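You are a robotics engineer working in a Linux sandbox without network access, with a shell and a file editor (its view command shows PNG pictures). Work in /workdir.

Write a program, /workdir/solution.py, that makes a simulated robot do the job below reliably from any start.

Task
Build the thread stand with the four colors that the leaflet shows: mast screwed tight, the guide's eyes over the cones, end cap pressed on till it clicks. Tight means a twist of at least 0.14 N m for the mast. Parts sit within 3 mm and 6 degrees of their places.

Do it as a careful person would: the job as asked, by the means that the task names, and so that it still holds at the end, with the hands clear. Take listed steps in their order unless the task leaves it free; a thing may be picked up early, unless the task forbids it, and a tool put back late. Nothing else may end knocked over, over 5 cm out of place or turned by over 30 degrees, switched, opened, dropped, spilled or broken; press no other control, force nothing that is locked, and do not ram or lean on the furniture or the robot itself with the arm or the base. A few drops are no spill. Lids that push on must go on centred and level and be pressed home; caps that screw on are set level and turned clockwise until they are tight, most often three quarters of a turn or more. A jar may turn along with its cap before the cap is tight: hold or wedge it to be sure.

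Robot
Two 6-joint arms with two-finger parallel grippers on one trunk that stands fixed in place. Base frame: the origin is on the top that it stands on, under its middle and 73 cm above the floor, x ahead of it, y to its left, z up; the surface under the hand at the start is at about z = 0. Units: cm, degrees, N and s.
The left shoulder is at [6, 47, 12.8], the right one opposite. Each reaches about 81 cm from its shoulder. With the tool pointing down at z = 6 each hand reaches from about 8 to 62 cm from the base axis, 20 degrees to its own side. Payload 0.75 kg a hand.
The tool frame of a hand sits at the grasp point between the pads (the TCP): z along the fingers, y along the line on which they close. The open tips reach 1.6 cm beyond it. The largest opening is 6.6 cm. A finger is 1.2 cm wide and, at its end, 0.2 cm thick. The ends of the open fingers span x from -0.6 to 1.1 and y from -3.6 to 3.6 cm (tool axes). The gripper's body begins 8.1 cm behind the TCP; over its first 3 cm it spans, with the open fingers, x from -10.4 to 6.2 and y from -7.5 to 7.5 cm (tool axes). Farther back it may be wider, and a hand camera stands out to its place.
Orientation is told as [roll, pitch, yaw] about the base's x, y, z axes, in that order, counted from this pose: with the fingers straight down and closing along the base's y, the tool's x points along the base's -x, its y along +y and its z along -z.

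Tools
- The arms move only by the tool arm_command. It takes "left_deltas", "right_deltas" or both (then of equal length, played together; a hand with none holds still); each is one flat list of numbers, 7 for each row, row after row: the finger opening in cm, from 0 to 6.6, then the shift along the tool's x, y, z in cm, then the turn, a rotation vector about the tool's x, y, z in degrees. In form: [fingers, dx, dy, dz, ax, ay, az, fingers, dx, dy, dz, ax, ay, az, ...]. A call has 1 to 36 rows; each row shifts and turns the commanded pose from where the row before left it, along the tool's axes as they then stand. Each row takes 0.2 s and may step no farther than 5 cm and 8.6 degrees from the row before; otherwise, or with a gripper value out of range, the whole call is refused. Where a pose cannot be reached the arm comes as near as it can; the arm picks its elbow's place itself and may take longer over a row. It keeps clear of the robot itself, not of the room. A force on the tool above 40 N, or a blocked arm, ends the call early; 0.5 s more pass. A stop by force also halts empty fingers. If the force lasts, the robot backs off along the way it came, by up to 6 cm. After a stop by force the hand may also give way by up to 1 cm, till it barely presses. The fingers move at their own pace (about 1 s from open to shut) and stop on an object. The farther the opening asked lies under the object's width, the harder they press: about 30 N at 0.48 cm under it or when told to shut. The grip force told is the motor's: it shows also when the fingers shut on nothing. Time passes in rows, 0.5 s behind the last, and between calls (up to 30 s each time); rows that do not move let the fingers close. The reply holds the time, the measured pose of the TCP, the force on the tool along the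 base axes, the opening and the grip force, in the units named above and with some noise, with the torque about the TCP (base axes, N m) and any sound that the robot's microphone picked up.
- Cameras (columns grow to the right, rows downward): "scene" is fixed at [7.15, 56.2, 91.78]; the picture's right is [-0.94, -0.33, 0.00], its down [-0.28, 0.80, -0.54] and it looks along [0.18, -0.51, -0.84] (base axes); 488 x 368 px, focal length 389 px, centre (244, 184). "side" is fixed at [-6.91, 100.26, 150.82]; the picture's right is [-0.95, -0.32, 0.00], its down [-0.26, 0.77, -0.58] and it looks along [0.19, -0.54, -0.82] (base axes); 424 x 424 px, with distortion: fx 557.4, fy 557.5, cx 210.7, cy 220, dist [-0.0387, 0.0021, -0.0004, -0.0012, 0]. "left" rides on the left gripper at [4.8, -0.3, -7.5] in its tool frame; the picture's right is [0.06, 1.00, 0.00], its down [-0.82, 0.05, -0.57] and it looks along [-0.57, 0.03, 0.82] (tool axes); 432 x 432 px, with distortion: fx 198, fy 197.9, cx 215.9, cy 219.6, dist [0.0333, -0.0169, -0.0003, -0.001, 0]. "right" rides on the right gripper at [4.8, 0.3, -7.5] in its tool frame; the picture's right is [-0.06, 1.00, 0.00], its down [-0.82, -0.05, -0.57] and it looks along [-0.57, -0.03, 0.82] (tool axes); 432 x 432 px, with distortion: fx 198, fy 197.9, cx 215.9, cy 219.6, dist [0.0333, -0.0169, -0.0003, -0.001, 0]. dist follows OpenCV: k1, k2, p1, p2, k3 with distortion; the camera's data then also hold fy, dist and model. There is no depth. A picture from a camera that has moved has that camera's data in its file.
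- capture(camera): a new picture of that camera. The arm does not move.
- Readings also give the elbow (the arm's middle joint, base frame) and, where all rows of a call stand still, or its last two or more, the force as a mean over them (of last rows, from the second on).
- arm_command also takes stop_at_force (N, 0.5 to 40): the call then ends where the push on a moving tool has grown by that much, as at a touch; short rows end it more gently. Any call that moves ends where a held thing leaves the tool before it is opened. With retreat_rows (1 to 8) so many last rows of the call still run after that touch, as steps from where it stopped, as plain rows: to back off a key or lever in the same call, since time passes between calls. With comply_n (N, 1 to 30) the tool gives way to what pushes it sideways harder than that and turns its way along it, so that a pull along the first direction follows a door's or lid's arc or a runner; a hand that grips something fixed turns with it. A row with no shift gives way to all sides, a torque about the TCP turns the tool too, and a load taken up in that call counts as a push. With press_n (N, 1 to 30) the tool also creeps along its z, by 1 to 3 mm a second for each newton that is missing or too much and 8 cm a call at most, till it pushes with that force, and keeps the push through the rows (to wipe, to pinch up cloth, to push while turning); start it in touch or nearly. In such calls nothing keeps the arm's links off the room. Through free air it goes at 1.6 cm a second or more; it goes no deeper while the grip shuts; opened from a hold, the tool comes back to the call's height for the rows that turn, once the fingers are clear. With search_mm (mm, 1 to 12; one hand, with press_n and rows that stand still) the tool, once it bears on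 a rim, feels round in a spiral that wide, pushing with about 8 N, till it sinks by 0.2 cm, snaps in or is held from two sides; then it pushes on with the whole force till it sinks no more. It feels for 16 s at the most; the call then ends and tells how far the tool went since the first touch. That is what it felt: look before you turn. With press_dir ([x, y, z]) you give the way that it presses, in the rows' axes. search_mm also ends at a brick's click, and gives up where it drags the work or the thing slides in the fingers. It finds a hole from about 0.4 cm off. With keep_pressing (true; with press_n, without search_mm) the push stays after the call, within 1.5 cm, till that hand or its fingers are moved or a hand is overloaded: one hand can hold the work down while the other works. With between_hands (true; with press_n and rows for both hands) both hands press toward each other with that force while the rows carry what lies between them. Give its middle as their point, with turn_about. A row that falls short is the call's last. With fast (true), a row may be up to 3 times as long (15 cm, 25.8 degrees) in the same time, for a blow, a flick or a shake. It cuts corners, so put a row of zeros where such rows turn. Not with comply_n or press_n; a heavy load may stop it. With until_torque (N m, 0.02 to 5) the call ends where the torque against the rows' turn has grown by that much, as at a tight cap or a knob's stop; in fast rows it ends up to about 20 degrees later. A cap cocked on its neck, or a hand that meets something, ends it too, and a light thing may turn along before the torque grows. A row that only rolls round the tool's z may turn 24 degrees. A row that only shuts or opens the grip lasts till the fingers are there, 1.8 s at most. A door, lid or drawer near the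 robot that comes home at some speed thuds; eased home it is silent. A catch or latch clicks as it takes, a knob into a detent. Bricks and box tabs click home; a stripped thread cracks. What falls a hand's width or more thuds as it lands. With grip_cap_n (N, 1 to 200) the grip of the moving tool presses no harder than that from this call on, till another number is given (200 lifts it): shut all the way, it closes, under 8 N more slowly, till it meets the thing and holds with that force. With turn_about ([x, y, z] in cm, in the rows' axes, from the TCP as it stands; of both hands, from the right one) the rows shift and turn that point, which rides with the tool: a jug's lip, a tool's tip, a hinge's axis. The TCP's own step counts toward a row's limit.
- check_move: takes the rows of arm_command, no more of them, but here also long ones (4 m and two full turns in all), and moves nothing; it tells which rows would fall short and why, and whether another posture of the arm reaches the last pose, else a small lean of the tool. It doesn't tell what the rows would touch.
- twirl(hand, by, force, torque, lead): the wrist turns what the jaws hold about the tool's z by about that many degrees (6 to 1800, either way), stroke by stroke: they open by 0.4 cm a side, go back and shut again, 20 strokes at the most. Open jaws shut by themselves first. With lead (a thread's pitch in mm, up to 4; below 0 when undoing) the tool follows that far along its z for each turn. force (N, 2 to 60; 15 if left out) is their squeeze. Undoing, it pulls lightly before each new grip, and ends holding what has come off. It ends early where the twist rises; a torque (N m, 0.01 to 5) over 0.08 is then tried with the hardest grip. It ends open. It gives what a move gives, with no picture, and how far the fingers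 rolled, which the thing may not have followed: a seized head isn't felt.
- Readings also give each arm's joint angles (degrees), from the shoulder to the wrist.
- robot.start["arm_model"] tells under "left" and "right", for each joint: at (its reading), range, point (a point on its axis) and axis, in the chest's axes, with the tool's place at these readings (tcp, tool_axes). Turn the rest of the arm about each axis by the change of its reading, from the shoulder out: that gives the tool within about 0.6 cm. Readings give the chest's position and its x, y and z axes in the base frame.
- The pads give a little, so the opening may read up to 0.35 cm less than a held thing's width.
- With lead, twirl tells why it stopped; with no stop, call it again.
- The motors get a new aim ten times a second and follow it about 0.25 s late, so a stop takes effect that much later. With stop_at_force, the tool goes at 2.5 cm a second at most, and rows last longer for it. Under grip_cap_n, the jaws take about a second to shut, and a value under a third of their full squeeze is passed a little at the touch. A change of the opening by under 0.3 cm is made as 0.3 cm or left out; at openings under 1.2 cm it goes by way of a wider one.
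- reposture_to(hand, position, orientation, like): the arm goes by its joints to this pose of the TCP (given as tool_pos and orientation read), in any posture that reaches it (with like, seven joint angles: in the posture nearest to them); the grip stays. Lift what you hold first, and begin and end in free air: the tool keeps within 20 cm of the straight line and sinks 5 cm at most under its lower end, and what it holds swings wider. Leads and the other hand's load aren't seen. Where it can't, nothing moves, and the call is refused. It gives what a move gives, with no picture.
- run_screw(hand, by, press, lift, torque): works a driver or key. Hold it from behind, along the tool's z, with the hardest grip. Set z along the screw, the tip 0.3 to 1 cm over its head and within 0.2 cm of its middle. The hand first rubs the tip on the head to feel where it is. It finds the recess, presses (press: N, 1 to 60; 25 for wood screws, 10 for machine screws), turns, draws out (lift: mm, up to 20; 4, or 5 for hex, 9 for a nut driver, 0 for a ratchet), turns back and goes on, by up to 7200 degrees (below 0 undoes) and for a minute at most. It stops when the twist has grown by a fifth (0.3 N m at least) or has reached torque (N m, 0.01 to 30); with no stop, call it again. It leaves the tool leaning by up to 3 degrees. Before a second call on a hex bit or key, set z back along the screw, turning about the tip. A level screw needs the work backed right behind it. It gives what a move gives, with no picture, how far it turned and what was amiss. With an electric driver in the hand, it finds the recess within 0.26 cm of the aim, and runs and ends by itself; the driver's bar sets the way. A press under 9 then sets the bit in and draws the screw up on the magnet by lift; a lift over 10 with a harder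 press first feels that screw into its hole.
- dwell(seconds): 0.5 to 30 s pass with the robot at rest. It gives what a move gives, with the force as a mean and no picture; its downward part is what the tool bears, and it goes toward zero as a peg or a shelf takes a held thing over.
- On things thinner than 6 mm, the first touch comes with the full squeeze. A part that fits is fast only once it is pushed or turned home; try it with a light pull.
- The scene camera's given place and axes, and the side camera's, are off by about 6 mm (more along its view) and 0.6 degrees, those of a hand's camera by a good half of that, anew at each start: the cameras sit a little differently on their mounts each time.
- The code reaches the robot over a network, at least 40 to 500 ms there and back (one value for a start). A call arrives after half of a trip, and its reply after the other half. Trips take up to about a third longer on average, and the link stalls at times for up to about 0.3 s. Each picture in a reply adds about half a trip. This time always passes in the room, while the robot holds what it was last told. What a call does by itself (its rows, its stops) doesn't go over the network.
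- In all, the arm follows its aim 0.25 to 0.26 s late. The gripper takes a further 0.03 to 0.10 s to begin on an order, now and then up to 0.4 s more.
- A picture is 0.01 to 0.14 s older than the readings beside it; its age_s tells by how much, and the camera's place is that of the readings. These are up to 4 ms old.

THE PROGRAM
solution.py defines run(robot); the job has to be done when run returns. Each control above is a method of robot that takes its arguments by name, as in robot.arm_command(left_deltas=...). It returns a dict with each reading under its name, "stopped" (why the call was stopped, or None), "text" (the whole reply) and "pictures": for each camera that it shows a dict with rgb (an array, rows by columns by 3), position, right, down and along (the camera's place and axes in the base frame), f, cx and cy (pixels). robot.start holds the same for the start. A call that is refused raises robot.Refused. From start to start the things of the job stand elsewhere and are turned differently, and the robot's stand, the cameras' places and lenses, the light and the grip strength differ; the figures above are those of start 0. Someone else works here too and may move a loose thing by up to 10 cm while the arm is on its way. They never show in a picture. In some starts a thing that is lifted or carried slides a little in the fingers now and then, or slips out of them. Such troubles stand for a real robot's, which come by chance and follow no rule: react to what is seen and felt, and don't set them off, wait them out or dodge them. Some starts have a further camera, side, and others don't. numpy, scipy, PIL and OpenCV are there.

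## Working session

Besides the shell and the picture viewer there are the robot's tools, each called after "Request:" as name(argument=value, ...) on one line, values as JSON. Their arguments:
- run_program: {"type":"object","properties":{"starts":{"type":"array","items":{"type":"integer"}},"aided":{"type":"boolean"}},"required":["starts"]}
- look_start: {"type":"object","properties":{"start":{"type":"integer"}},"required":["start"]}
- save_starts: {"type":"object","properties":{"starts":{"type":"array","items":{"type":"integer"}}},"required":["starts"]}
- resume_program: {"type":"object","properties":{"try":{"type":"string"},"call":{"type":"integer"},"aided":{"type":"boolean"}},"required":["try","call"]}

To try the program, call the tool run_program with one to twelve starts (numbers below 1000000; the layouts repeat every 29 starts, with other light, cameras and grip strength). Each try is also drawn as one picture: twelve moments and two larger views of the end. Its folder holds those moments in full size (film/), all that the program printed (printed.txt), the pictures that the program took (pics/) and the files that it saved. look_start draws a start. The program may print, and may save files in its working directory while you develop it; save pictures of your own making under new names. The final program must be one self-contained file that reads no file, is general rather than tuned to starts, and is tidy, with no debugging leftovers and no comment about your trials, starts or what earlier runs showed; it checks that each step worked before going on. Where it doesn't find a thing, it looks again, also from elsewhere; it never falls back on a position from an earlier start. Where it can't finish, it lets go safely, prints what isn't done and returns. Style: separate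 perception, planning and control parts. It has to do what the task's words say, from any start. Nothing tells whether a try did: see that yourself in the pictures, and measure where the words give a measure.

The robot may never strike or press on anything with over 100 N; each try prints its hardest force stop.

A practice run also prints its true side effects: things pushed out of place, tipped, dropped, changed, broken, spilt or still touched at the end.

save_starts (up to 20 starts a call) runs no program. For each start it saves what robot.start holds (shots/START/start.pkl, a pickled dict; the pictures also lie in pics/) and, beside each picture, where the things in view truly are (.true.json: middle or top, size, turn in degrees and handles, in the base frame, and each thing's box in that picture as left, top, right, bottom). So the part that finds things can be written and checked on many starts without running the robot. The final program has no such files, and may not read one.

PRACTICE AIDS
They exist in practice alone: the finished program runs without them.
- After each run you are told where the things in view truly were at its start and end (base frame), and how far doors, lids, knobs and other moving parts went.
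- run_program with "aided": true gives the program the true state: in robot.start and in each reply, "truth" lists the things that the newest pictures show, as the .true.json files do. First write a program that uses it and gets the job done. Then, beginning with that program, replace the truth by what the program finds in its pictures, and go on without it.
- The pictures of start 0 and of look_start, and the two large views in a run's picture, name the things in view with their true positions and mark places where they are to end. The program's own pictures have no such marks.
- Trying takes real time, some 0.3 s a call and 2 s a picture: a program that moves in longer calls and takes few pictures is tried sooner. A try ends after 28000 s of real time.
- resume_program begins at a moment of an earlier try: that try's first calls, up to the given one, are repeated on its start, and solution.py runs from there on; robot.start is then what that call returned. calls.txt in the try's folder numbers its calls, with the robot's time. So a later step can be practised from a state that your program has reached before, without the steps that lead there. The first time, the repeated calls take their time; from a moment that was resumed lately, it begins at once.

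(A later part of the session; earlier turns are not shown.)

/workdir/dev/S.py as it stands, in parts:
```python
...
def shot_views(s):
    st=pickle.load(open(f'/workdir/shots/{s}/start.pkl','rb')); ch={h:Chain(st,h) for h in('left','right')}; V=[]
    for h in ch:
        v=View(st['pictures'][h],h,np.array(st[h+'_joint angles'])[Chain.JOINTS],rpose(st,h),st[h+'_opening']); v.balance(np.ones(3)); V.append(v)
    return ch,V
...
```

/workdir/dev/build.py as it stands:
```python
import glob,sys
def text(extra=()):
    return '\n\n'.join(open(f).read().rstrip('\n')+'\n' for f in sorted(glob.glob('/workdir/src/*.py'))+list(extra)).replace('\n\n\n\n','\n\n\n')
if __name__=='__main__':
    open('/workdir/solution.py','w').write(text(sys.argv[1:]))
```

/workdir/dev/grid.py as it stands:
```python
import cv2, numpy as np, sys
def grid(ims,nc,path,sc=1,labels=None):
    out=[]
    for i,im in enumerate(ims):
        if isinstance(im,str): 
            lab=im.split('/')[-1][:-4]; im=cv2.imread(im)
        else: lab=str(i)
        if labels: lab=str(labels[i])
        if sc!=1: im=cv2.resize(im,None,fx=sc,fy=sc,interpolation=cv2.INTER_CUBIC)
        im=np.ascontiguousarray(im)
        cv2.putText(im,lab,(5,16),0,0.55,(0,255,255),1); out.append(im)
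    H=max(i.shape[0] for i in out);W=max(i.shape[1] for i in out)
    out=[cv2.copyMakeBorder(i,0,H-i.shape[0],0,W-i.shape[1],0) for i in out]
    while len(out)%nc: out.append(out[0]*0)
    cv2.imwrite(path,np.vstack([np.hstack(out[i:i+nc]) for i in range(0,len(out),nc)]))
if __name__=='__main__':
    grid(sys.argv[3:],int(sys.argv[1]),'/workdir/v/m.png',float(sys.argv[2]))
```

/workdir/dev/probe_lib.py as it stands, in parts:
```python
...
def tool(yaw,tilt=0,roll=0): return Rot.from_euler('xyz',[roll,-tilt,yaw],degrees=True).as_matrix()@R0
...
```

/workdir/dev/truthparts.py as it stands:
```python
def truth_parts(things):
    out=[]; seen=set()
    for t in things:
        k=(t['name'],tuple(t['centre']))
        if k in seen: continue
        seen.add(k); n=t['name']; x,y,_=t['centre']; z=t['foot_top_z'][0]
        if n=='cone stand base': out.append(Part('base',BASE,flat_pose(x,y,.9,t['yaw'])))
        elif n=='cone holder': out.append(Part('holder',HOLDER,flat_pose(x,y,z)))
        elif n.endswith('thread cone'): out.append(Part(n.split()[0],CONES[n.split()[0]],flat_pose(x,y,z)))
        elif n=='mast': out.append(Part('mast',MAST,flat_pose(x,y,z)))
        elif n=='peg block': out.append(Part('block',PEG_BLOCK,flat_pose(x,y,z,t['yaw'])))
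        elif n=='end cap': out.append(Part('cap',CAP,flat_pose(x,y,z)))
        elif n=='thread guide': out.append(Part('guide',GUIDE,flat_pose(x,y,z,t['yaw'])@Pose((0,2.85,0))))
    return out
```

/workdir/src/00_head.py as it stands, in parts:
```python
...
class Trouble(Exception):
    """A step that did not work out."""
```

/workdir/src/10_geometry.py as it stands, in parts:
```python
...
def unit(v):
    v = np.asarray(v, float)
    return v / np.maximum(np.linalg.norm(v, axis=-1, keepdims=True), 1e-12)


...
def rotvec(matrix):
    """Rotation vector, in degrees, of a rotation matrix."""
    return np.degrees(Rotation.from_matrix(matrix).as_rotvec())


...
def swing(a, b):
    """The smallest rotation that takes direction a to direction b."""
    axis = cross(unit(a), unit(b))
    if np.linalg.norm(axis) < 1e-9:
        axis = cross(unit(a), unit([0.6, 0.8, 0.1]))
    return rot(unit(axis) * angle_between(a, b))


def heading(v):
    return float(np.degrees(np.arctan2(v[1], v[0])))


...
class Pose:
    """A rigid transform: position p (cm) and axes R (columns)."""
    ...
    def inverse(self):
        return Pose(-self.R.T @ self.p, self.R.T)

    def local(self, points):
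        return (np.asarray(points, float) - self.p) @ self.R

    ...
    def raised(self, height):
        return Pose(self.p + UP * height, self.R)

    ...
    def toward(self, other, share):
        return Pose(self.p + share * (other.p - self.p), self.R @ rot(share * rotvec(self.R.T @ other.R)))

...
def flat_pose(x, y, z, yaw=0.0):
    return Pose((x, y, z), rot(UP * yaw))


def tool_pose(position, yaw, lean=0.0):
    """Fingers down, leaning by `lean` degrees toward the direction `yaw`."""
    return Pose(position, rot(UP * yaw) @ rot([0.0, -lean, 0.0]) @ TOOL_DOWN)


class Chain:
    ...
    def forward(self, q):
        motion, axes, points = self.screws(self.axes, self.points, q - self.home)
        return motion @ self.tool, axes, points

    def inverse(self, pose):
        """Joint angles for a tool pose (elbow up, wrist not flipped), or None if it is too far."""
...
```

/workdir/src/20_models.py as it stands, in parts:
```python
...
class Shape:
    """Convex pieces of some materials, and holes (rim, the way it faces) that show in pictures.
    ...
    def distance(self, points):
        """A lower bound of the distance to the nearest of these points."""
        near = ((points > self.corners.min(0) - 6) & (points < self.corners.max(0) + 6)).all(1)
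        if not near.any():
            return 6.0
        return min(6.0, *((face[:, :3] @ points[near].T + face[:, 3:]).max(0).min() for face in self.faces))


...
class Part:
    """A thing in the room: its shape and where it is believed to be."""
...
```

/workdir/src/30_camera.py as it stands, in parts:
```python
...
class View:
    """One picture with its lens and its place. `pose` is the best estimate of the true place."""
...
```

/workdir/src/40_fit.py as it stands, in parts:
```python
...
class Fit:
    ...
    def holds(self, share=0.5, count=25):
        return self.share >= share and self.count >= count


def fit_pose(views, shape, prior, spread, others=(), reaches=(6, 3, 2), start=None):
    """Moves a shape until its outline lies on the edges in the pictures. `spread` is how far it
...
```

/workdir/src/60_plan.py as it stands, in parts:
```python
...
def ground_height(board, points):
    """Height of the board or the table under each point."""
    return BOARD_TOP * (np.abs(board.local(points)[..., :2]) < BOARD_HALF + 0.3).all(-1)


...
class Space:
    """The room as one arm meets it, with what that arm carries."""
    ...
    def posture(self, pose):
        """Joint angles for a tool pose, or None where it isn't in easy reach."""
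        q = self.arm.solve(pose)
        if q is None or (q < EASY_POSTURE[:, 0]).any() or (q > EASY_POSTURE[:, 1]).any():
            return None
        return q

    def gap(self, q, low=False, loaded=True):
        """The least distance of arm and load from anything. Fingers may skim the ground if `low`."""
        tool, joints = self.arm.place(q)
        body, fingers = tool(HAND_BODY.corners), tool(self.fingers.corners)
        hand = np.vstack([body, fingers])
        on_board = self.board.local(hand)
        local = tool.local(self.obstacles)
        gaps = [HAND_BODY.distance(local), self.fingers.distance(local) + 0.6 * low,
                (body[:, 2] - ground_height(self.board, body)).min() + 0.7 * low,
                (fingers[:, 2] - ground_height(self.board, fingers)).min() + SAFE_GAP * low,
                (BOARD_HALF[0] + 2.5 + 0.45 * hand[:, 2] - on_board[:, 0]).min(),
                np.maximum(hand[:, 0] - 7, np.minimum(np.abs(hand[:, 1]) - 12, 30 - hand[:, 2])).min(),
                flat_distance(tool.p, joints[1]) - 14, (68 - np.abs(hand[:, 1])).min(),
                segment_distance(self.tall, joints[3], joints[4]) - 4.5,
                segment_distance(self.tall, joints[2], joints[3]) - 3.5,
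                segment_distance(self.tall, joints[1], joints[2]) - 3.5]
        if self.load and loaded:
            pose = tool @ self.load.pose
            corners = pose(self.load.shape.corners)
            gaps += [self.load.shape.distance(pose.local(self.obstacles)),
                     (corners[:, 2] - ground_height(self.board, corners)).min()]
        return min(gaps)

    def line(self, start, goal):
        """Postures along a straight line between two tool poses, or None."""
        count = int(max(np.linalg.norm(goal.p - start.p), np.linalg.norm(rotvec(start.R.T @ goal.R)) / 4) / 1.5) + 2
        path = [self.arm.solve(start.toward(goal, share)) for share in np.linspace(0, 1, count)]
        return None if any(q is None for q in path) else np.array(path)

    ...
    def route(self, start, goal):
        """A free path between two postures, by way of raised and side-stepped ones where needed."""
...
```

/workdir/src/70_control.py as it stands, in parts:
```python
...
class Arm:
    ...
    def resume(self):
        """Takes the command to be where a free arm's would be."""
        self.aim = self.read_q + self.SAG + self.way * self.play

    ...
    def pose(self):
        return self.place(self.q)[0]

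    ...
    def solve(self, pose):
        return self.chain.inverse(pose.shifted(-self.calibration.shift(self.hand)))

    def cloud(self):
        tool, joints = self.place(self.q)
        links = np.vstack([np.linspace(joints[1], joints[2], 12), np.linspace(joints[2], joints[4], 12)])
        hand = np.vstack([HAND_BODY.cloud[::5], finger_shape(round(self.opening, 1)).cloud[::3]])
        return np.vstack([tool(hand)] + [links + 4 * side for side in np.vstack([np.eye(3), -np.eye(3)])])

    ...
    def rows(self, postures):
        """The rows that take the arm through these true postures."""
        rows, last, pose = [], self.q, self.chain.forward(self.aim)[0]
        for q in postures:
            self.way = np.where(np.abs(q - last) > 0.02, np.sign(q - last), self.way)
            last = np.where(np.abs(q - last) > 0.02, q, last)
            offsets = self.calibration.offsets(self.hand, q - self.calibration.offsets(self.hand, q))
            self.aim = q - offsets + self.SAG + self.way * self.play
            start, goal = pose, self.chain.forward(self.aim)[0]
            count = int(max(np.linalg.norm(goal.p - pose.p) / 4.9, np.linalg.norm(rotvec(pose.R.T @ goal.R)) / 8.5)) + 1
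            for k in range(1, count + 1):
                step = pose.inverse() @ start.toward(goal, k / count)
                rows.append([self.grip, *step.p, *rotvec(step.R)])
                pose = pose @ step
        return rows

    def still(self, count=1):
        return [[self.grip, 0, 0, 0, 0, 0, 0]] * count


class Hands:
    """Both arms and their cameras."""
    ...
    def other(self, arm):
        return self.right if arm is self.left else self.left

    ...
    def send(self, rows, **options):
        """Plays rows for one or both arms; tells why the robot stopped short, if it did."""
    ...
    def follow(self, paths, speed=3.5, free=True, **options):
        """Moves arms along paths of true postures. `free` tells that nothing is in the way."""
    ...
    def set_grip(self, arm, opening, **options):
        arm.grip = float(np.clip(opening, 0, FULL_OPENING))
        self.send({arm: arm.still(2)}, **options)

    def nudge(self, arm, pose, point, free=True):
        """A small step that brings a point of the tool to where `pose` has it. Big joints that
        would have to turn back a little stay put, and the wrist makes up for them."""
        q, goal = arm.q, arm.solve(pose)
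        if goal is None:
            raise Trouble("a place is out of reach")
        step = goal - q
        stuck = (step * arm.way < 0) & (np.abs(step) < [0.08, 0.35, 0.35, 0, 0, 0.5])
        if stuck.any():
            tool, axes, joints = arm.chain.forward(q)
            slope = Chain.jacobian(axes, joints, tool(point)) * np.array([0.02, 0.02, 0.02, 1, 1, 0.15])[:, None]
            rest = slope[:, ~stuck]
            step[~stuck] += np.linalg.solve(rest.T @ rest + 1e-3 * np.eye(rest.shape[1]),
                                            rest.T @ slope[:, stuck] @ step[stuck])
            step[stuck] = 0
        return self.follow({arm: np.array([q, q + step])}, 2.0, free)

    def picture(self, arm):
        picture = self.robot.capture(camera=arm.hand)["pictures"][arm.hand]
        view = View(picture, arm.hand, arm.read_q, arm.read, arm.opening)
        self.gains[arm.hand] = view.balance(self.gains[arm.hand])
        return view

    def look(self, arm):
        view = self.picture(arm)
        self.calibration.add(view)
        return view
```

```bash
cd /workdir && python3 - <<'E'
s=open('src/60_plan.py').read()
old=s[s.index("        gaps = [HAND_BODY.distance(local)"):s.index("                (BOARD_HALF[0] + 2.5")]
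new='''        skim = (fingers[:, 2] - ground_height(self.board, fingers)).min()
        gaps = [HAND_BODY.distance(local), self.fingers.distance(local) + 0.6 * low,
                (body[:, 2] - ground_height(self.board, body)).min(), 6.0 if low and skim > 0 else skim,
'''
s=s.replace(old,new)
s=s.replace('''    def line(self, start, goal):''','''    def cost(self, pose, rise):
        """How awkward it is to work at a tool pose and up to `rise` above it; infinite if it can't be."""
        path = [self.posture(pose.raised(height)) for height in np.linspace(rise, 0, int(rise / 3.5) + 2)]
        if any(q is None for q in path):
            return np.inf
        worst = 0.0
        for q in path[::-1]:
            gap = self.gap(q, low=True, loaded=False)
            if gap < 0.8:
                return np.inf
            strain = (max(0, 45 - q[2]) / 10) ** 2 + (q[3] / 45) ** 2 + (max(0, 30 - q[4]) / 8) ** 2 + (q[5] / 110) ** 2
            worst = max(worst, strain + max(0, 3 - gap) ** 2)
        return worst

    def best(self, poses, rise):
        """The least awkward of some tool poses: (cost, pose)."""
        return min(((self.cost(pose, rise), pose) for pose in poses), key=lambda option: option[0])

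    def line(self, start, goal):''')
open('src/60_plan.py','w').write(s)
s=open('src/70_control.py').read()
s=s.replace('''    def nudge(self''','''    def relax(self, arm):
        """Takes out of the command whatever pushes on the work, so that nothing springs on release."""
        arm.way = np.zeros(6)
        self.send({arm: arm.rows([arm.q]) + arm.still()})

    def nudge(self''')
open('src/70_control.py','w').write(s)
E
cat > dev/rec.py <<'E'
import pickle, time, traceback, json
REC = {'views': [], 'calls': []}
def note(*a):
    with open('note.txt', 'a') as f:
        print(*[np.round(x, 2) if isinstance(x, (np.ndarray, float, np.floating)) else x for x in a], file=f)
def pp(p): return 'p%s t%.1f/%.0f y%.1f' % (np.round(p.p, 2), p.tilt, heading(p.axis), p.yaw)
np.set_printoptions(suppress=True, linewidth=200)
def _slim(v):
    d = dict(v.__dict__); d.pop('cache'); d['gains'] = d.pop('colour')[200:230, 200:230].sum((0, 1)) / np.maximum(v.rgb[200:230, 200:230].sum((0, 1)), 1e-6); d['rgb'] = v.rgb.astype(np.uint8)
    for k in ('read', 'pose', 'tool', 'read_tool'): d[k] = (d[k].p, d[k].R)
    return d
_picture = Hands.picture
def _pic(self, arm):
    v = _picture(self, arm); v.index = len(REC['views']); v.clock = self.reply['clock']; REC['views'].append(v); return v
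Hands.picture = _pic
class Logged:
    def __init__(s, robot): s.r = robot; s.start = robot.start; s.Refused = robot.Refused; s.n = 0; s.truth = robot.start.get('truth')
    def __getattr__(s, name):
        def call(**k):
            r = getattr(s.r, name)(**k); s.n += 1
            if r.get('truth'): s.truth = r['truth']
            if name != 'capture':
                hs = [h for h in ('left', 'right') if h + '_deltas' in k or k.get('hand') == h]
                o = {a: b for a, b in k.items() if not a.endswith('_deltas')}
                if 'clock' in r:
                    note('  #%d %.1fs' % (s.n, r['clock']), name if name != 'arm_command' else '', o or '', *[
                        '%s n%d %s %s F%s T%s g%.2f/%.0f' % (h[0], len(k.get(h + '_deltas', ())) // 7, r[h + '_tool_pos'], r[h + '_orientation'], r[h + '_contact_force'], r[h + '_torque'], r[h + '_opening'], r[h + '_gripper_force']) for h in hs], r['stopped'] or '')
                extra = [l for l in r['text'].split('\n') if not l.startswith(('left', 'right', 'clock', 'chest'))]
                if extra: note('    TEXT', ' | '.join(extra)[:500])
                REC['calls'].append((name, k, {a: b for a, b in r.items() if a != 'pictures'}))
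            return r
        return call
def dump(robot, **extra):
    st = {a: b for a, b in robot.start.items()}
    pickle.dump(dict(start=st, views=[_slim(v) for v in REC['views']], calls=REC['calls'], **extra), open('log.pkl', 'wb'))
E
cat >> dev/S.py <<'E'
def load(run):
    L=pickle.load(open(glob.glob(f'/workdir/runs/{run}*/log.pkl')[0],'rb')); V=[]
    for d in L['views']:
        v=View.__new__(View); v.__dict__.update(d); v.cache={}; v.rgb=v.rgb.astype(np.float32); v.colour=(v.rgb*v.gains).astype(np.float32)
        for k in ('read','pose','tool','read_tool'): setattr(v,k,Pose(*d[k]))
        V.append(v)
    return L,V
E
cat > dev/e1.py <<'E'
SURVEY = [(27, 17, 30, -35, 0), (31, 19, 30, -80, -12), (26, 22, 30, 10, 15), (38, 30, 30, -20, -20),
          (34, 36, 31, 100, 0), (30, 50, 31, 30, -10), (38, 52, 30, -70, 12)]
class Cell:
    def __init__(self, robot):
        self.hands = Hands(robot); self.parts = []
    def space(self, arm, ignore=(), opening=None):
        clouds = [p.pose(p.shape.cloud) for p in self.parts if p not in ignore] + [self.hands.other(arm).cloud()]
        return Space(arm, self.hands.calibration.board, np.vstack(clouds), arm.opening if opening is None else opening, arm.load)
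    def survey(self):
        H = self.hands; views = [H.picture(a) for a in H.arms]
        H.follow({a: np.array([a.q, a.solve(Pose(np.r_[a.pose.p[:2] - 4 * unit((a.pose.p - a.chain.shoulder)[:2]), 30], a.pose.R))]) for a in H.arms})
        for x, y, z, yaw, lean in SURVEY:
            H.follow({a: np.linspace(a.q, a.solve(tool_pose((x, s * y, z), s * yaw, lean)), 10) for a, s in zip(H.arms, (1, -1))}, 4.2)
            views += [H.picture(a) for a in H.arms]
        note('calib', H.calibration.solve(views), H.calibration.x); return views
    def go(self, arm, pose, ignore=(), speed=3.5):
        sp = self.space(arm, ignore); t = time.time(); path = sp.route(arm.q, arm.solve(pose))
        if path is None: raise Trouble('no route')
        self.hands.follow({arm: path}, speed); note('go miss', arm.pose.p - pose.p, 'plan %.2fs' % (time.time() - t), arm.play)
    def slide(self, arm, pose, speed=2.0, **k):
        s = self.hands.follow({arm: self.space(arm).line(arm.pose, pose)}, speed, **k); note('slide miss', arm.pose.p - pose.p); return s
    def settle(self, arm, pose, point, tol=0.05, n=5):
        for i in range(n):
            e = pose(point) - arm.pose(point)
            if np.hypot(*e[:2]) < tol and abs(e[2]) < 0.2: break
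            self.hands.nudge(arm, pose, point); note('nudge miss', arm.pose(point) - pose(point))
    def refit(self, part, views, spread=(.05, .05, 5, 1, 1, .03), **k):
        f = fit_pose(views, part.shape, part.pose, spread, [o for o in self.parts if o is not part], **k)
        note('fit', part.name, [v.index for v in views], pp(f.pose), 'moved', f.pose.p - part.pose.p, f.share, f.count)
        if f.holds(.4): part.pose = f.pose
        return f
    def named(self, n): return [p for p in self.parts if p.name == n]
def around(pose, height, lean): return [pose @ tool_pose((0, 0, height), yaw, lean) for yaw in range(0, 360, 15)]
def drag(c, goal):
    H = c.hands; L = H.left; base, = c.named('base')
    pins = Part('pins', Shape(BASE.metal[:4]), base.pose); c.parts.append(pins)
    cost, g = c.space(L, [base], 4.6).best(around(base.pose @ Pose(BOSS), 0.85, 0), 6); c.parts.remove(pins); note('boss grasp', cost, pp(g))
    hold = base.pose.inverse() @ g
    L.grip = 4.6; c.go(L, g.raised(6)); c.refit(base, [H.look(L)]); g = base.pose @ hold
    c.slide(L, g.raised(.6)); c.settle(L, g, np.zeros(3), .1); H.set_grip(L, 0); hold = base.pose.inverse() @ L.pose
    t = goal @ hold; c.slide(L, t, 1.0, free=False)
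    for i in range(3):
        L.resume(); c.slide(L, t, 1.0, free=False)
    base.pose = L.pose @ hold.inverse()
    H.set_grip(L, 4.6); L.resume(); c.slide(L, L.pose.raised(8))
    base.pose = flat_pose(*base.pose.p[:2], .9, base.pose.yaw); c.refit(base, [H.look(L)])
def holder(c, part, k):
    H = c.hands; L = H.left; base, = c.named('base'); opts = []
    for lean in (0, 10, 20, 30):
        seat = base.pose @ Pose(PINS[k])
        a, g = c.space(L, [part], 5.8).best(around(part.pose, 2.5, lean), 6); b, t = c.space(L, [], 4.6).best(around(seat, 2.5, lean), 8)
        opts.append((a + b + (lean / 15) ** 2, lean, g, t))
    cost, lean, g, t = min(opts, key=lambda o: o[0]); note('HOLDER', k, cost, lean, pp(g), pp(t))
    hold = part.pose.inverse() @ g; put = seat.inverse() @ t
    L.grip = 5.8; c.go(L, g.raised(6)); c.refit(part, [H.look(L)], (.05, .05, .01, 1, 1, .03)); g = part.pose @ hold
    c.slide(L, g.raised(.5)); c.settle(L, g, np.zeros(3), .1); H.set_grip(L, 0)
    L.load = Part(part.name, part.shape, L.pose.inverse() @ part.pose); c.parts.remove(part)
    c.slide(L, L.pose.raised(5)); c.go(L, t.raised(PIN_LENGTH + 2), speed=2.8)
    v = H.look(L); part.pose = v.tool @ L.load.pose; c.parts.append(part)
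    c.refit(part, [v], (3, 3, 3, .3, .3, .3)); note('in hand was', pp(L.load.pose.inverse())); L.load.pose = v.tool.inverse() @ part.pose; note('now', pp(L.load.pose.inverse()))
    c.refit(base, [v]); note('view-model', v.tool.p - L.pose.p)
    seat = L.pose @ v.tool.inverse() @ base.pose @ Pose(PINS[k]); now = L.pose @ L.load.pose
    t = Pose(seat.p, swing(now.axis, seat.axis) @ now.R) @ L.load.pose.inverse(); pt = L.load.pose.p
    c.slide(L, t.raised(PIN_LENGTH + .7), 1.0); c.settle(L, t.raised(PIN_LENGTH + .35), pt, .03)
    c.slide(L, t.raised(PIN_LENGTH - 1.0), .5, free=False); note('foot', L.pose(pt) - seat.p); H.look(L)
    if L.pose(pt)[2] - seat.p[2] > PIN_LENGTH - .5:
        note('BLOCKED'); H.send({L: L.still(3)}, press_n=6, search_mm=4, press_dir=[float(x) for x in L.read.R.T @ -UP]); L.resume(); note('foot', L.pose(pt) - seat.p)
    c.slide(L, t.raised(.15), 1.0, free=False); note('foot', L.pose(pt) - seat.p)
    H.relax(L); H.set_grip(L, 5.0); L.load = None; L.resume(); c.slide(L, L.pose.raised(8)); part.pose = seat
    v = H.look(L); c.refit(base, [v]); c.refit(part, [v], (1, 1, 1, .5, .5, .5)); note('on base', base.pose.local(part.pose.p))
def run(robot):
    robot = Logged(robot); c = Cell(robot); H = c.hands
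    try:
        views = c.survey(); c.parts = truth_parts(robot.start['truth'])
        for p in c.parts: c.refit(p, views)
        base, = c.named('base')
        drag(c, flat_pose(28.5, 8.0, .9, -90))
        for k, part in zip((3, 2, 1, 0), sorted(c.named('holder'), key=lambda p: p.pose.p[1])): holder(c, part, k)
        c.go(H.left, tool_pose((30, 25, 30), -40))
    except Exception: print(traceback.format_exc()[-900:])
    dump(robot)
E
python3 dev/build.py dev/rec.py dev/truthparts.py dev/e1.py && python3 - <<'E'
import sys; sys.path.insert(0,'dev')
from S import *
exec(open('dev/e1.py').read())
ch,V=shot_views(18)
for x,y,z,yaw,lean in SURVEY: print(ch['left'].inverse(tool_pose((x,y,z),yaw,lean)),ch['right'].inverse(tool_pose((x,-y,z),-yaw,lean)))
E
```

```text
[ 55.02   3.19  72.24   0.02 104.61  19.94] [ 54.99   3.1   72.34   0.01 104.59  19.97]
[ 51.32  12.84  60.1   -6.49 117.5  -31.23] [ 51.27  12.75  60.2   -6.49 117.48 -31.21]
[ 60.05 -10.3   88.94 -14.11  95.97  67.84] [ 60.05 -10.38  89.01 -14.13  95.98  67.89]
[ 26.75  16.9   55.68   2.89 127.3    8.02] [ 26.68  16.79  55.82   2.88 127.27   8.01]
[ 21.45  -9.21  84.54   0.04 104.65 121.39] [ 21.41  -9.29  84.6    0.03 104.66 121.4 ]
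[ -9.89 -14.32  90.19   3.75 113.53  21.25] [-10.01 -14.38  90.23   3.73 113.54  21.18]
[-16.15  -6.51  84.48  12.16 100.97 -83.79] [-16.27  -6.53  84.49  12.16 101.   -83.85]
```

Request:
run_program(starts=[18], aided=true)

```text
start 18: the program ran to its end; ended at 14 s after 15 calls; force stops 0; side effects: none; picture: runs/007_start18/film.png
truly, at the start (base frame, cm): cone stand base middle [29.8, 2.0, 4.8], turned -90.0 degrees; cone holder middle [26.0, 24.0, 3.0], turned -90.0 degrees; cone holder middle [43.3, 31.8, 3.0], turned 160.0 degrees; cone holder middle [34.8, 24.0, 3.0], turned -90.0 degrees; cone holder middle [34.8, 32.8, 3.0], turned -90.0 degrees; blue thread cone middle [45.2, -26.3, 6.1], turned -108.0 degrees; white thread cone middle [26.0, -19.5, 6.1], turned -90.0 degrees; black thread cone middle [37.3, -39.6, 6.1], turned -73.0 degrees; beige thread cone middle [35.0, -19.5, 6.1], turned -90.0 degrees; thread guide middle [43.2, 2.0, 1.6], turned -90.0 degrees; mast middle [27.0, 41.8, 13.8], turned -90.0 degrees; end cap middle [42.3, 39.1, 1.9], turned 100.0 degrees; red thread cone middle [26.0, -28.5, 6.1], turned -90.0 degrees; green work board middle [34.5, 2.0, 0.5], turned -90.0 degrees; peg block middle [27.0, 41.8, 2.5], turned -90.0 degrees; leaflet middle [62.6, 15.3, 13.3], turned -89.0 degrees
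truly, at the end (base frame, cm): cone stand base middle [29.8, 2.0, 4.8], turned -90.0 degrees; cone holder middle [26.0, 24.0, 3.0], turned -90.0 degrees; cone holder middle [43.3, 31.8, 3.0], turned 160.0 degrees; cone holder middle [34.8, 24.0, 3.0], turned -90.0 degrees; cone holder middle [34.8, 32.8, 3.0], turned -90.0 degrees; blue thread cone middle [45.2, -26.3, 6.1], turned -108.0 degrees; white thread cone middle [26.0, -19.5, 6.1], turned -90.0 degrees; black thread cone middle [37.3, -39.6, 6.1], turned -73.0 degrees; beige thread cone middle [35.0, -19.5, 6.1], turned -90.0 degrees; thread guide middle [43.2, 2.0, 1.6], turned -90.0 degrees; mast middle [27.0, 41.8, 13.8], turned -90.0 degrees; end cap middle [42.3, 39.1, 1.9], turned 100.0 degrees; red thread cone middle [26.0, -28.5, 6.1], turned -90.0 degrees; peg block middle [27.0, 41.8, 2.5], turned -90.0 degrees; leaflet middle [62.6, 15.3, 13.3], turned -89.0 degrees; green work board middle [34.5, 2.0, 0.5], turned -90.0 degrees
^^^^^^^^^^^^
  File "solution.py", line 1019, in follow
    stopped = self.send({arm: arm.rows(arm.paced(path, speed)) for arm, path in paths.items()}, **options)
                              ~~~~~~~~^^^^^^^^^^^^^^^^^^^^^^^^
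  File "solution.py", line 972, in rows
    rows.append([self.grip, *step.p, *rotvec(step.R)])
                                      ~~~~~~^^^^^^^^
  File "solution.py", line 40, in rotvec
    return np.degrees(Rotation.from_matrix(matrix).as_rotvec())
                      ~~~~~~~~~~~~~~~~~~~~^^^^^^^^
  File "scipy/spatial/transform/_rotation.pyx", line 1143, in scipy.spatial.transform._rotation.Rotation.from_matrix
ValueError: Non-positive determinant (left-handed or null coordinate frame) in rotation matrix 0: [[ 8.64312493e+17  4.03353390e+16  1.29015852e+17]
 [ 3.95268475e+16  8.09919159e+17 -2.44116293e+17]
 [ 1.29104986e+17 -2.43991367e+17  9.66260011e+16]].
```

```bash
cd /workdir && python3 - <<'E'
s=open('src/70_control.py').read()
old=s[s.index("            start, goal = pose, self.chain.forward(self.aim)[0]"):s.index("        return rows\n")]
new='''            goal = self.chain.forward(self.aim)[0]
            count = int(max(np.linalg.norm(goal.p - pose.p) / 4.9, np.linalg.norm(rotvec(pose.R.T @ goal.R)) / 8.5)) + 1
            for k in range(count):
                step = pose.toward(goal, k / count).inverse() @ pose.toward(goal, (k + 1) / count)
                rows.append([self.grip, *step.p, *rotvec(step.R)])
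            pose = goal
'''
s=s.replace(old,new); open('src/70_control.py','w').write(s)
E
sed -i 's/(38, 30, 30, -20, -20)/(38, 30, 30, -20, -12)/' dev/e1.py; python3 dev/build.py dev/rec.py dev/truthparts.py dev/e1.py
```

```text
(no output)
```

Request:
run_program(starts=[18], aided=true)

```text
start 18: the program ran to its end; ended at 199 s after 126 calls; force stops 0; side effects: none; picture: runs/008_start18/film.png
truly, at the start (base frame, cm): cone stand base middle [29.8, 2.0, 4.8], turned -90.0 degrees; cone holder middle [26.0, 24.0, 3.0], turned -90.0 degrees; cone holder middle [43.3, 31.8, 3.0], turned 160.0 degrees; cone holder middle [34.8, 24.0, 3.0], turned -90.0 degrees; cone holder middle [34.8, 32.8, 3.0], turned -90.0 degrees; blue thread cone middle [45.2, -26.3, 6.1], turned -108.0 degrees; white thread cone middle [26.0, -19.5, 6.1], turned -90.0 degrees; black thread cone middle [37.3, -39.6, 6.1], turned -73.0 degrees; beige thread cone middle [35.0, -19.5, 6.1], turned -90.0 degrees; thread guide middle [43.2, 2.0, 1.6], turned -90.0 degrees; mast middle [27.0, 41.8, 13.8], turned -90.0 degrees; end cap middle [42.3, 39.1, 1.9], turned 100.0 degrees; red thread cone middle [26.0, -28.5, 6.1], turned -90.0 degrees; green work board middle [34.5, 2.0, 0.5], turned -90.0 degrees; peg block middle [27.0, 41.8, 2.5], turned -90.0 degrees; leaflet middle [62.6, 15.3, 13.3], turned -89.0 degrees
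truly, at the end (base frame, cm): cone stand base middle [29.8, 2.1, 4.8], turned -90.0 degrees; cone holder middle [31.4, -4.9, 4.5], turned 109.0 degrees; cone holder middle [27.9, 10.2, 4.5], turned -106.0 degrees; cone holder middle [25.9, 2.7, 4.5], turned 169.0 degrees; cone holder middle [27.4, 19.5, 3.8], turned -124.0 degrees; blue thread cone middle [45.2, -26.3, 6.1], turned -108.0 degrees; white thread cone middle [26.0, -19.5, 6.1], turned -90.0 degrees; black thread cone middle [37.3, -39.6, 6.1], turned -73.0 degrees; beige thread cone middle [35.0, -19.5, 6.1], turned -90.0 degrees; thread guide middle [43.2, 2.0, 1.6], turned -90.0 degrees; mast middle [27.0, 41.8, 13.8], turned -90.0 degrees; end cap middle [42.3, 39.1, 1.9], turned 100.0 degrees; peg block middle [27.0, 41.8, 2.5], turned -90.0 degrees; red thread cone middle [26.0, -28.5, 6.1], turned -90.0 degrees; green work board middle [34.5, 2.0, 0.5], turned -90.0 degrees; leaflet middle [62.6, 15.3, 13.3], turned -89.0 degrees
```

```bash
cd /workdir; tail -n +10 runs/008_start18/note.txt | cut -c1-210 | head -120
```

```text
 -0.   -0.03 -0.   34.08  1.86  0.07]
fit base [0, 1, 2, 3, 4, 5, 6, 7, 8, 9, 10, 11, 12, 13, 14, 15] p[29.41  1.86  0.91] t0.0/-48 y-89.9 moved [-0.39 -0.14  0.01] 0.92 1221
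fit holder [0, 1, 2, 3, 4, 5, 6, 7, 8, 9, 10, 11, 12, 13, 14, 15] p[25.55 23.83  0.93] t0.0/-135 y1.0 moved [-0.45 -0.17  0.03] 0.76 417
fit holder [0, 1, 2, 3, 4, 5, 6, 7, 8, 9, 10, 11, 12, 13, 14, 15] p[42.85 31.65  0.93] t0.0/-13 y-0.3 moved [-0.45 -0.15  0.03] 0.67 330
fit holder [0, 1, 2, 3, 4, 5, 6, 7, 8, 9, 10, 11, 12, 13, 14, 15] p[34.35 23.84  0.93] t0.0/-30 y1.6 moved [-0.45 -0.16  0.03] 0.65 356
fit holder [0, 1, 2, 3, 4, 5, 6, 7, 8, 9, 10, 11, 12, 13, 14, 15] p[34.34 32.64  0.93] t0.0/-31 y-0.1 moved [-0.46 -0.16  0.03] 0.69 372
fit blue [0, 1, 2, 3, 4, 5, 6, 7, 8, 9, 10, 11, 12, 13, 14, 15] p[ 44.86 -26.42   0.91] t0.0/112 y1.6 moved [-0.34 -0.12  0.01] 0.45 300
fit white [0, 1, 2, 3, 4, 5, 6, 7, 8, 9, 10, 11, 12, 13, 14, 15] p[ 25.63 -19.68   0.92] t0.0/-130 y0.6 moved [-0.37 -0.18  0.02] 0.91 455
fit black [0, 1, 2, 3, 4, 5, 6, 7, 8, 9, 10, 11, 12, 13, 14, 15] p[ 36.96 -39.81   0.91] t0.0/-164 y-1.1 moved [-0.34 -0.21  0.01] 0.47 326
fit beige [0, 1, 2, 3, 4, 5, 6, 7, 8, 9, 10, 11, 12, 13, 14, 15] p[ 34.61 -19.65   0.91] t0.0/-46 y0.1 moved [-0.39 -0.15  0.01] 0.67 407
fit guide [0, 1, 2, 3, 4, 5, 6, 7, 8, 9, 10, 11, 12, 13, 14, 15] p[45.66  1.9   0.91] t0.0/-26 y-89.9 moved [-0.39 -0.1   0.01] 0.62 682
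fit mast [0, 1, 2, 3, 4, 5, 6, 7, 8, 9, 10, 11, 12, 13, 14, 15] p[26.46 41.57  2.51] t0.0/-177 y0.3 moved [-0.54 -0.23  0.01] 0.66 116
fit cap [0, 1, 2, 3, 4, 5, 6, 7, 8, 9, 10, 11, 12, 13, 14, 15] p[41.84 38.94  0.9 ] t0.0/-131 y-0.1 moved [-0.46 -0.16  0.  ] 0.92 133
fit red [0, 1, 2, 3, 4, 5, 6, 7, 8, 9, 10, 11, 12, 13, 14, 15] p[ 25.65 -28.67   0.92] t0.0/28 y-0.4 moved [-0.35 -0.17  0.02] 0.72 555
fit block [0, 1, 2, 3, 4, 5, 6, 7, 8, 9, 10, 11, 12, 13, 14, 15] p[26.53 41.71  0.91] t0.0/81 y-89.9 moved [-0.47 -0.09  0.01] 0.76 383
boss grasp 0.2 p[33.16  1.86  4.26] t180.0/132 y120.1
  #25 33.4s   l n19 [33.55, 1.56, 9.51] [2.7, -0.7, -58.3] F[-4.4, 6.7, 0.7] T[0.13, 0.19, -0.01] g4.59/0 
go miss [-0.08 -0.08 -0.31] plan 3.52s [0.12 0.67 0.6  0.09 0.31 0.15]
fit base [16] p[29.38  1.81  0.9 ] t0.0/-52 y-89.8 moved [-0.03 -0.05 -0.01] 1.0 97
  #27 35.3s   l n5 [33.32, 1.81, 4.28] [2.4, -0.5, -58.0] F[-2.0, 0.7, 2.5] T[0.03, 0.02, 0.0] g4.59/0 
slide miss [-0.26  0.22 -0.2 ]
  #28 36.3s   l n2 [33.48, 1.73, 3.83] [2.7, -0.6, -57.8] F[-3.1, 4.7, 5.9] T[0.25, 0.08, 0.06] g4.59/0 
nudge miss [-0.09  0.14 -0.06]
  #29 37.2s   l n1 [33.55, 1.66, 3.85] [2.4, -0.9, -57.9] F[-2.9, 4.2, 10.2] T[0.37, -0.17, 0.17] g4.59/0 
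nudge miss [-0.02  0.07 -0.04]
  #30 38.4s   l n2 [33.55, 1.53, 3.84] [2.2, -1.2, -58.9] F[-4.5, 7.0, 5.5] T[0.02, -0.2, 0.02] g2.94/24 
  #31 40.6s   l n9 [33.08, 5.19, 3.89] [1.7, -2.0, -60.1] F[1.6, -1.1, 1.0] T[0.2, 0.05, -0.01] g0.00/15 stopped in row 6 (left hand): the held thing left the tool; the commanded pose is now the measured one
    TEXT stopped in row 6 (left hand): the held thing left the tool; the commanded pose is now the measured one
slide miss [ 0.41 -2.54  0.01]
  #32 42.2s   l n5 [32.42, 7.31, 3.89] [1.9, -1.5, -59.9] F[4.5, -10.8, 1.4] T[0.08, 0.12, 0.05] g0.00/15 
slide miss [-0.27 -0.42 -0.02]
  #33 43.3s   l n2 [32.48, 7.8, 3.89] [2.1, -0.9, -59.4] F[4.7, -9.2, 0.6] T[-0.16, -0.04, -0.02] g0.00/14 
slide miss [-0.21  0.07 -0.02]
  #34 44.1s   l n1 [33.11, 8.06, 3.9] [2.3, -1.0, -58.8] F[-5.3, 7.5, 0.7] T[0.13, 0.16, -0.01] g0.00/14 
slide miss [ 0.41  0.33 -0.02]
  #35 45.8s   l n2 [33.2, 7.95, 3.91] [2.5, -1.3, -58.7] F[-2.9, 5.0, 0.6] T[0.18, 0.13, 0.08] g4.59/0 
  #36 47.6s   l n6 [33.24, 8.04, 11.6] [2.6, -0.5, -58.7] F[0.5, -0.1, -4.4] T[-0.2, -0.06, -0.03] g4.59/0 
slide miss [-0.03  0.08 -0.28]
fit base [17] p[29.36  7.85  0.9 ] t0.0/88 y-89.8 moved [ 0.44 -0.45  0.  ] 0.49 55
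HOLDER 3 5.61 0 p[25.55 23.82  3.43] t180.0/45 y106.0 p[26.85 -3.41  4.9 ] t180.0/-92 y105.2
  #38 50.7s   l n9 [25.93, 23.56, 9.36] [2.3, -0.8, -72.8] F[0.3, -0.7, 2.4] T[0.12, 0.14, 0.06] g5.80/0 
go miss [-0.24 -0.16  0.06] plan 1.63s [0.12 0.77 0.5  0.09 0.21 0.15]
fit holder [18] p[25.56 23.88  0.93] t0.0/-132 y1.0 moved [0.01 0.05 0.  ] 0.9 94
  #40 52.6s   l n5 [26.18, 23.95, 3.73] [2.4, 0.1, -73.4] F[0.2, -0.6, 3.2] T[0.15, 0.13, -0.02] g5.80/0 
slide miss [ 0.08  0.24 -0.05]
  #41 53.6s   l n2 [26.05, 23.52, 3.42] [2.0, -0.7, -73.4] F[1.4, -1.4, 2.3] T[0.2, 0.1, -0.02] g5.80/0 
nudge miss [-0.04 -0.19  0.14]
  #42 54.4s   l n1 [26.08, 23.69, 3.28] [2.4, -0.4, -73.9] F[1.5, -1.7, 3.4] T[0.16, 0.15, 0.07] g5.80/0 
nudge miss [-0.01 -0.01 -0.01]
  #43 55.9s   l n2 [26.07, 23.71, 3.26] [2.4, -0.4, -73.9] F[0.3, -0.2, 2.8] T[-0.05, -0.14, 0.02] g3.81/24 
  #44 57.5s   l n5 [26.25, 23.76, 8.34] [2.7, -0.4, -73.8] F[-0.4, -0.3, -5.2] T[-0.19, -0.16, -0.07] g3.81/24 
slide miss [ 0.11 -0.01  0.1 ]
  #45 61.0s   l n14 [27.61, -3.64, 12.21] [2.6, 0.1, -72.2] F[-4.9, 14.6, -3.8] T[-0.21, -0.01, 0.02] g3.81/24 
go miss [ 0.34  0.13 -0.58] plan 3.03s [0.12 0.7  0.49 0.09 0.21 0.16]
fit holder [19] p[27.16 -3.18 10.16] t0.7/90 y1.2 moved [-0.03  0.06  0.01] 0.85 93
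in hand was p[-0.02  0.01  2.47] t179.8/-7 y104.6
now p[ 0.03 -0.12  2.46] t178.5/98 y104.3
fit base [19] p[29.37  7.65  0.9 ] t0.0/87 y-90.0 moved [ 0.01 -0.19  0.  ] 0.44 20
view-model [0.   0.01 0.  ]
  #47 62.5s   l n3 [27.36, -3.97, 11.5] [3.0, 0.6, -72.1] F[-5.6, 14.5, -3.6] T[-0.14, -0.09, -0.03] g3.81/24 
slide miss [ 0.06 -0.06  0.06]
  #48 63.5s   l n1 [27.15, -3.91, 10.74] [3.0, 1.0, -72.1] F[2.2, -6.9, 6.8] T[0.26, 0.15, -0.02] g3.81/24 
nudge miss [-0.14  0.   -0.35]
  #49 64.3s   l n1 [27.26, -3.89, 11.08] [2.8, 0.9, -71.9] F[-5.9, 11.8, -4.1] T[-0.17, -0.16, -0.03] g3.81/24 
nudge miss [-0.04  0.02 -0.01]
  #50 65.2s   l n1 [27.37, -4.01, 11.44] [2.8, 0.5, -71.6] F[-4.8, 12.0, -2.4] T[0.14, 0.15, 0.0] g3.81/24 
nudge miss [ 0.07 -0.12  0.35]
  #51 66.1s   l n1 [27.35, -3.9, 11.12] [2.7, 0.9, -72.2] F[0.5, -2.0, 2.7] T[0.01, 0.02, -0.03] g3.81/24 
nudge miss [0.05 0.   0.03]
  #52 66.9s   l n1 [27.27, -3.77, 10.78] [2.7, 1.4, -72.5] F[-1.8, 4.1, 0.7] T[0.03, 0.04, -0.02] g3.81/24 
nudge miss [-0.04  0.15 -0.31]
  #53 68.6s   l n5 [27.3, -4.02, 10.36] [2.9, 0.1, -72.4] F[5.1, -11.7, 4.4] T[0.22, 0.14, 0.0] g3.81/25 
slide miss [ 0.01 -0.13  0.61]
foot [ 0.02 -0.15  5.91]
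BLOCKED
  #55 74.8s  {'press_n': 6, 'search_mm': 4, 'press_dir': [-0.0017453283658983056, -0.050592863019278546, 0.998717836048004]} l n3 [28.15, -4.05, 8.78] [3.3, -1.1, -71.9] F[-0.2, 3.2, -1.4] T[-0.16, -0.1, 0.0] g
    TEXT the left tool went since the first touch: [0.78, 0.07, -1.15] | stopped in row 3 (left hand): the held thing left the tool; the commanded pose is now the measured one
foot [ 0.91 -0.24  4.32]
  #56 76.9s   l n7 [26.43, -4.51, 5.19] [2.5, -0.4, -73.7] F[2.9, -7.4, 8.5] T[0.46, 0.12, -0.06] g0.00/18 
slide miss [-0.83 -0.65  0.6 ]
foot [-0.82 -0.7   0.74]
  #57 78.0s   l n2 [26.36, -4.51, 5.21] [2.4, -0.3, -74.1] F[-0.8, 6.1, -3.3] T[-0.08, -0.05, -0.12] g0.00/18 
  #58 79.6s   l n2 [25.5, -4.84, 5.21] [2.2, -0.3, -74.6] F[0.7, -2.9, 0.3] T[-0.02, 0.08, 0.0] g5.04/0 
  #59 81.4s   l n6 [25.45, -4.74, 12.75] [2.3, 0.1, -73.7] F[-4.4, 12.4, -4.5] T[-0.24, 0.0, -0.01] g5.04/0 
slide miss [-0.08  0.16 -0.46]
fit base [21] p[29.4  7.7  0.9] t0.0/74 y-90.1 moved [ 0.04 -0.15 -0.  ] 0.38 24
fit holder [21] p[26.96 -3.45  2.43] t0.0/-27 y-89.8 moved [ 0.1  -0.02  0.03] 0.03 3
on base [11.26 -2.55  1.5 ]
HOLDER 2 2.73 0 p[34.35 23.84  3.43] t180.0/150 y-148.4 p[26.82  4.09  4.9 ] t180.0/-92 y120.2
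  #61 86.8s   l n20 [35.01, 23.82, 9.44] [-0.8, -2.0, 32.8] F[0.5, -0.3, 3.0] T[0.15, 0.15, -0.03] g5.85/0 
go miss [0.1  0.   0.24] plan 2.82s [0.12 0.7  0.51 0.09 0.22 0.16]
fit holder [22] p[34.35 23.86  0.93] t0.0/-61 y1.6 moved [0.   0.02 0.  ] 0.9 94
  #63 88.7s   l n5 [34.77, 23.66, 3.69] [-0.4, -2.1, 32.2] F[2.0, -0.2, 3.6] T[0.12, 0.2, 0.06] g5.85/0 
slide miss [-0.06 -0.13 -0.03]
  #64 89.7s   l n2 [34.81, 23.7, 3.18] [-0.7, -2.4, 32.0] F[-0.1, -0.2, 4.0] T[0.08, 0.19, 0.04] g5.85/0 
nudge miss [-0.01 -0.08 -0.05]
  #65 91.2s   l n2 [34.87, 23.77, 3.12] [-0.7, -2.3, 32.3] F[-3.3, 2.9, 4.6] T[-0.21, -0.23, -0.04] g3.84/24 
  #66 92.8s   l n5 [35.14, 23.8, 8.18] [-0.7, -2.5, 32.8] F[-1.1, -1.2, -5.5] T[-0.13, -0.2, -0.06] g3.84/24 
slide miss [ 0.21 -0.02  0.09]
  #67 97.9s   l n22 [27.31, 3.91, 12.62] [2.8, -0.8, -58.1] F[-4.6, 9.5, -3.3] T[-0.19, -0.13, 0.0] g3.84/24 
go miss [ 0.02  0.11 -0.22] plan 4.11s [0.12 0.69 0.46 0.09 0.2  0.17]
fit holder [23] p[26.82  4.23 10.6 ] t0.9/135 y-89.8 moved [-0.05 -0.03 -0.01] 0.67 74
in hand was p[ 0.05 -0.01  2.4 ] t179.8/-53 y-149.9
now p[0.08 0.05 2.4 ] t178.6/-157 y-150.0
fit base [23] p[29.36  7.9   0.9 ] t0.0/72 y-89.9 moved [-0.    0.05 -0.  ] 0.48 50
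view-model [-0.   -0.01  0.01]
  #69 99.4s   l n3 [27.29, 3.76, 11.34] [2.5, -0.3, -58.2] F[1.1, -2.3, 3.4] T[0.23, 0.01, 0.02] g3.84/24 
slide miss [-0.03 -0.05 -0.08]
  #70 100.2s   l n1 [27.22, 3.95, 10.95] [2.6, 0.7, -58.3] F[-0.6, 3.2, 0.0] T[-0.17, -0.11, -0.03] g3.84/24 
nudge miss [-0.11  0.16 -0.11]
  #71 101.3s   l n1 [27.39, 3.87, 10.77] [2.6, 0.5, -58.4] F[-0.7, 0.9, 1.5] T[0.19, 0.11, 0.06] g3.84/24 
nudge miss [ 0.06  0.07 -0.29]
  #72 102.1s   l n1 [27.41, 3.79, 10.76] [2.6, 0.2, -58.4] F[0.5, -1.4, 1.6] T[0.15, 0.1, -0.04] g3.84/24 
nudge miss [ 0.09 -0.02 -0.3 ]
  #73 102.9s   l n1 [27.24, 3.73, 10.77] [2.6, 0.3, -58.4] F[1.3, -0.4, 0.8] T[-0.2, -0.07, -0.02] g3.84/24 
nudge miss [-0.08 -0.07 -0.29]
  #74 103.8s   l n1 [27.22, 3.76, 10.76] [2.6, 0.4, -58.4] F[0.0, -1.3, -0.3] T[-0.22, -0.08, 0.01] g3.84/24 
nudge miss [-0.1  -0.04 -0.3 ]
  #75 105.5s   l n5 [27.38, 3.54, 10.25] [2.5, -0.7, -58.1] F[2.0, -5.1, 10.3] T[0.32, 0.14, 0.04] g3.84/24 
slide miss [ 0.08 -0.27  0.53]
```

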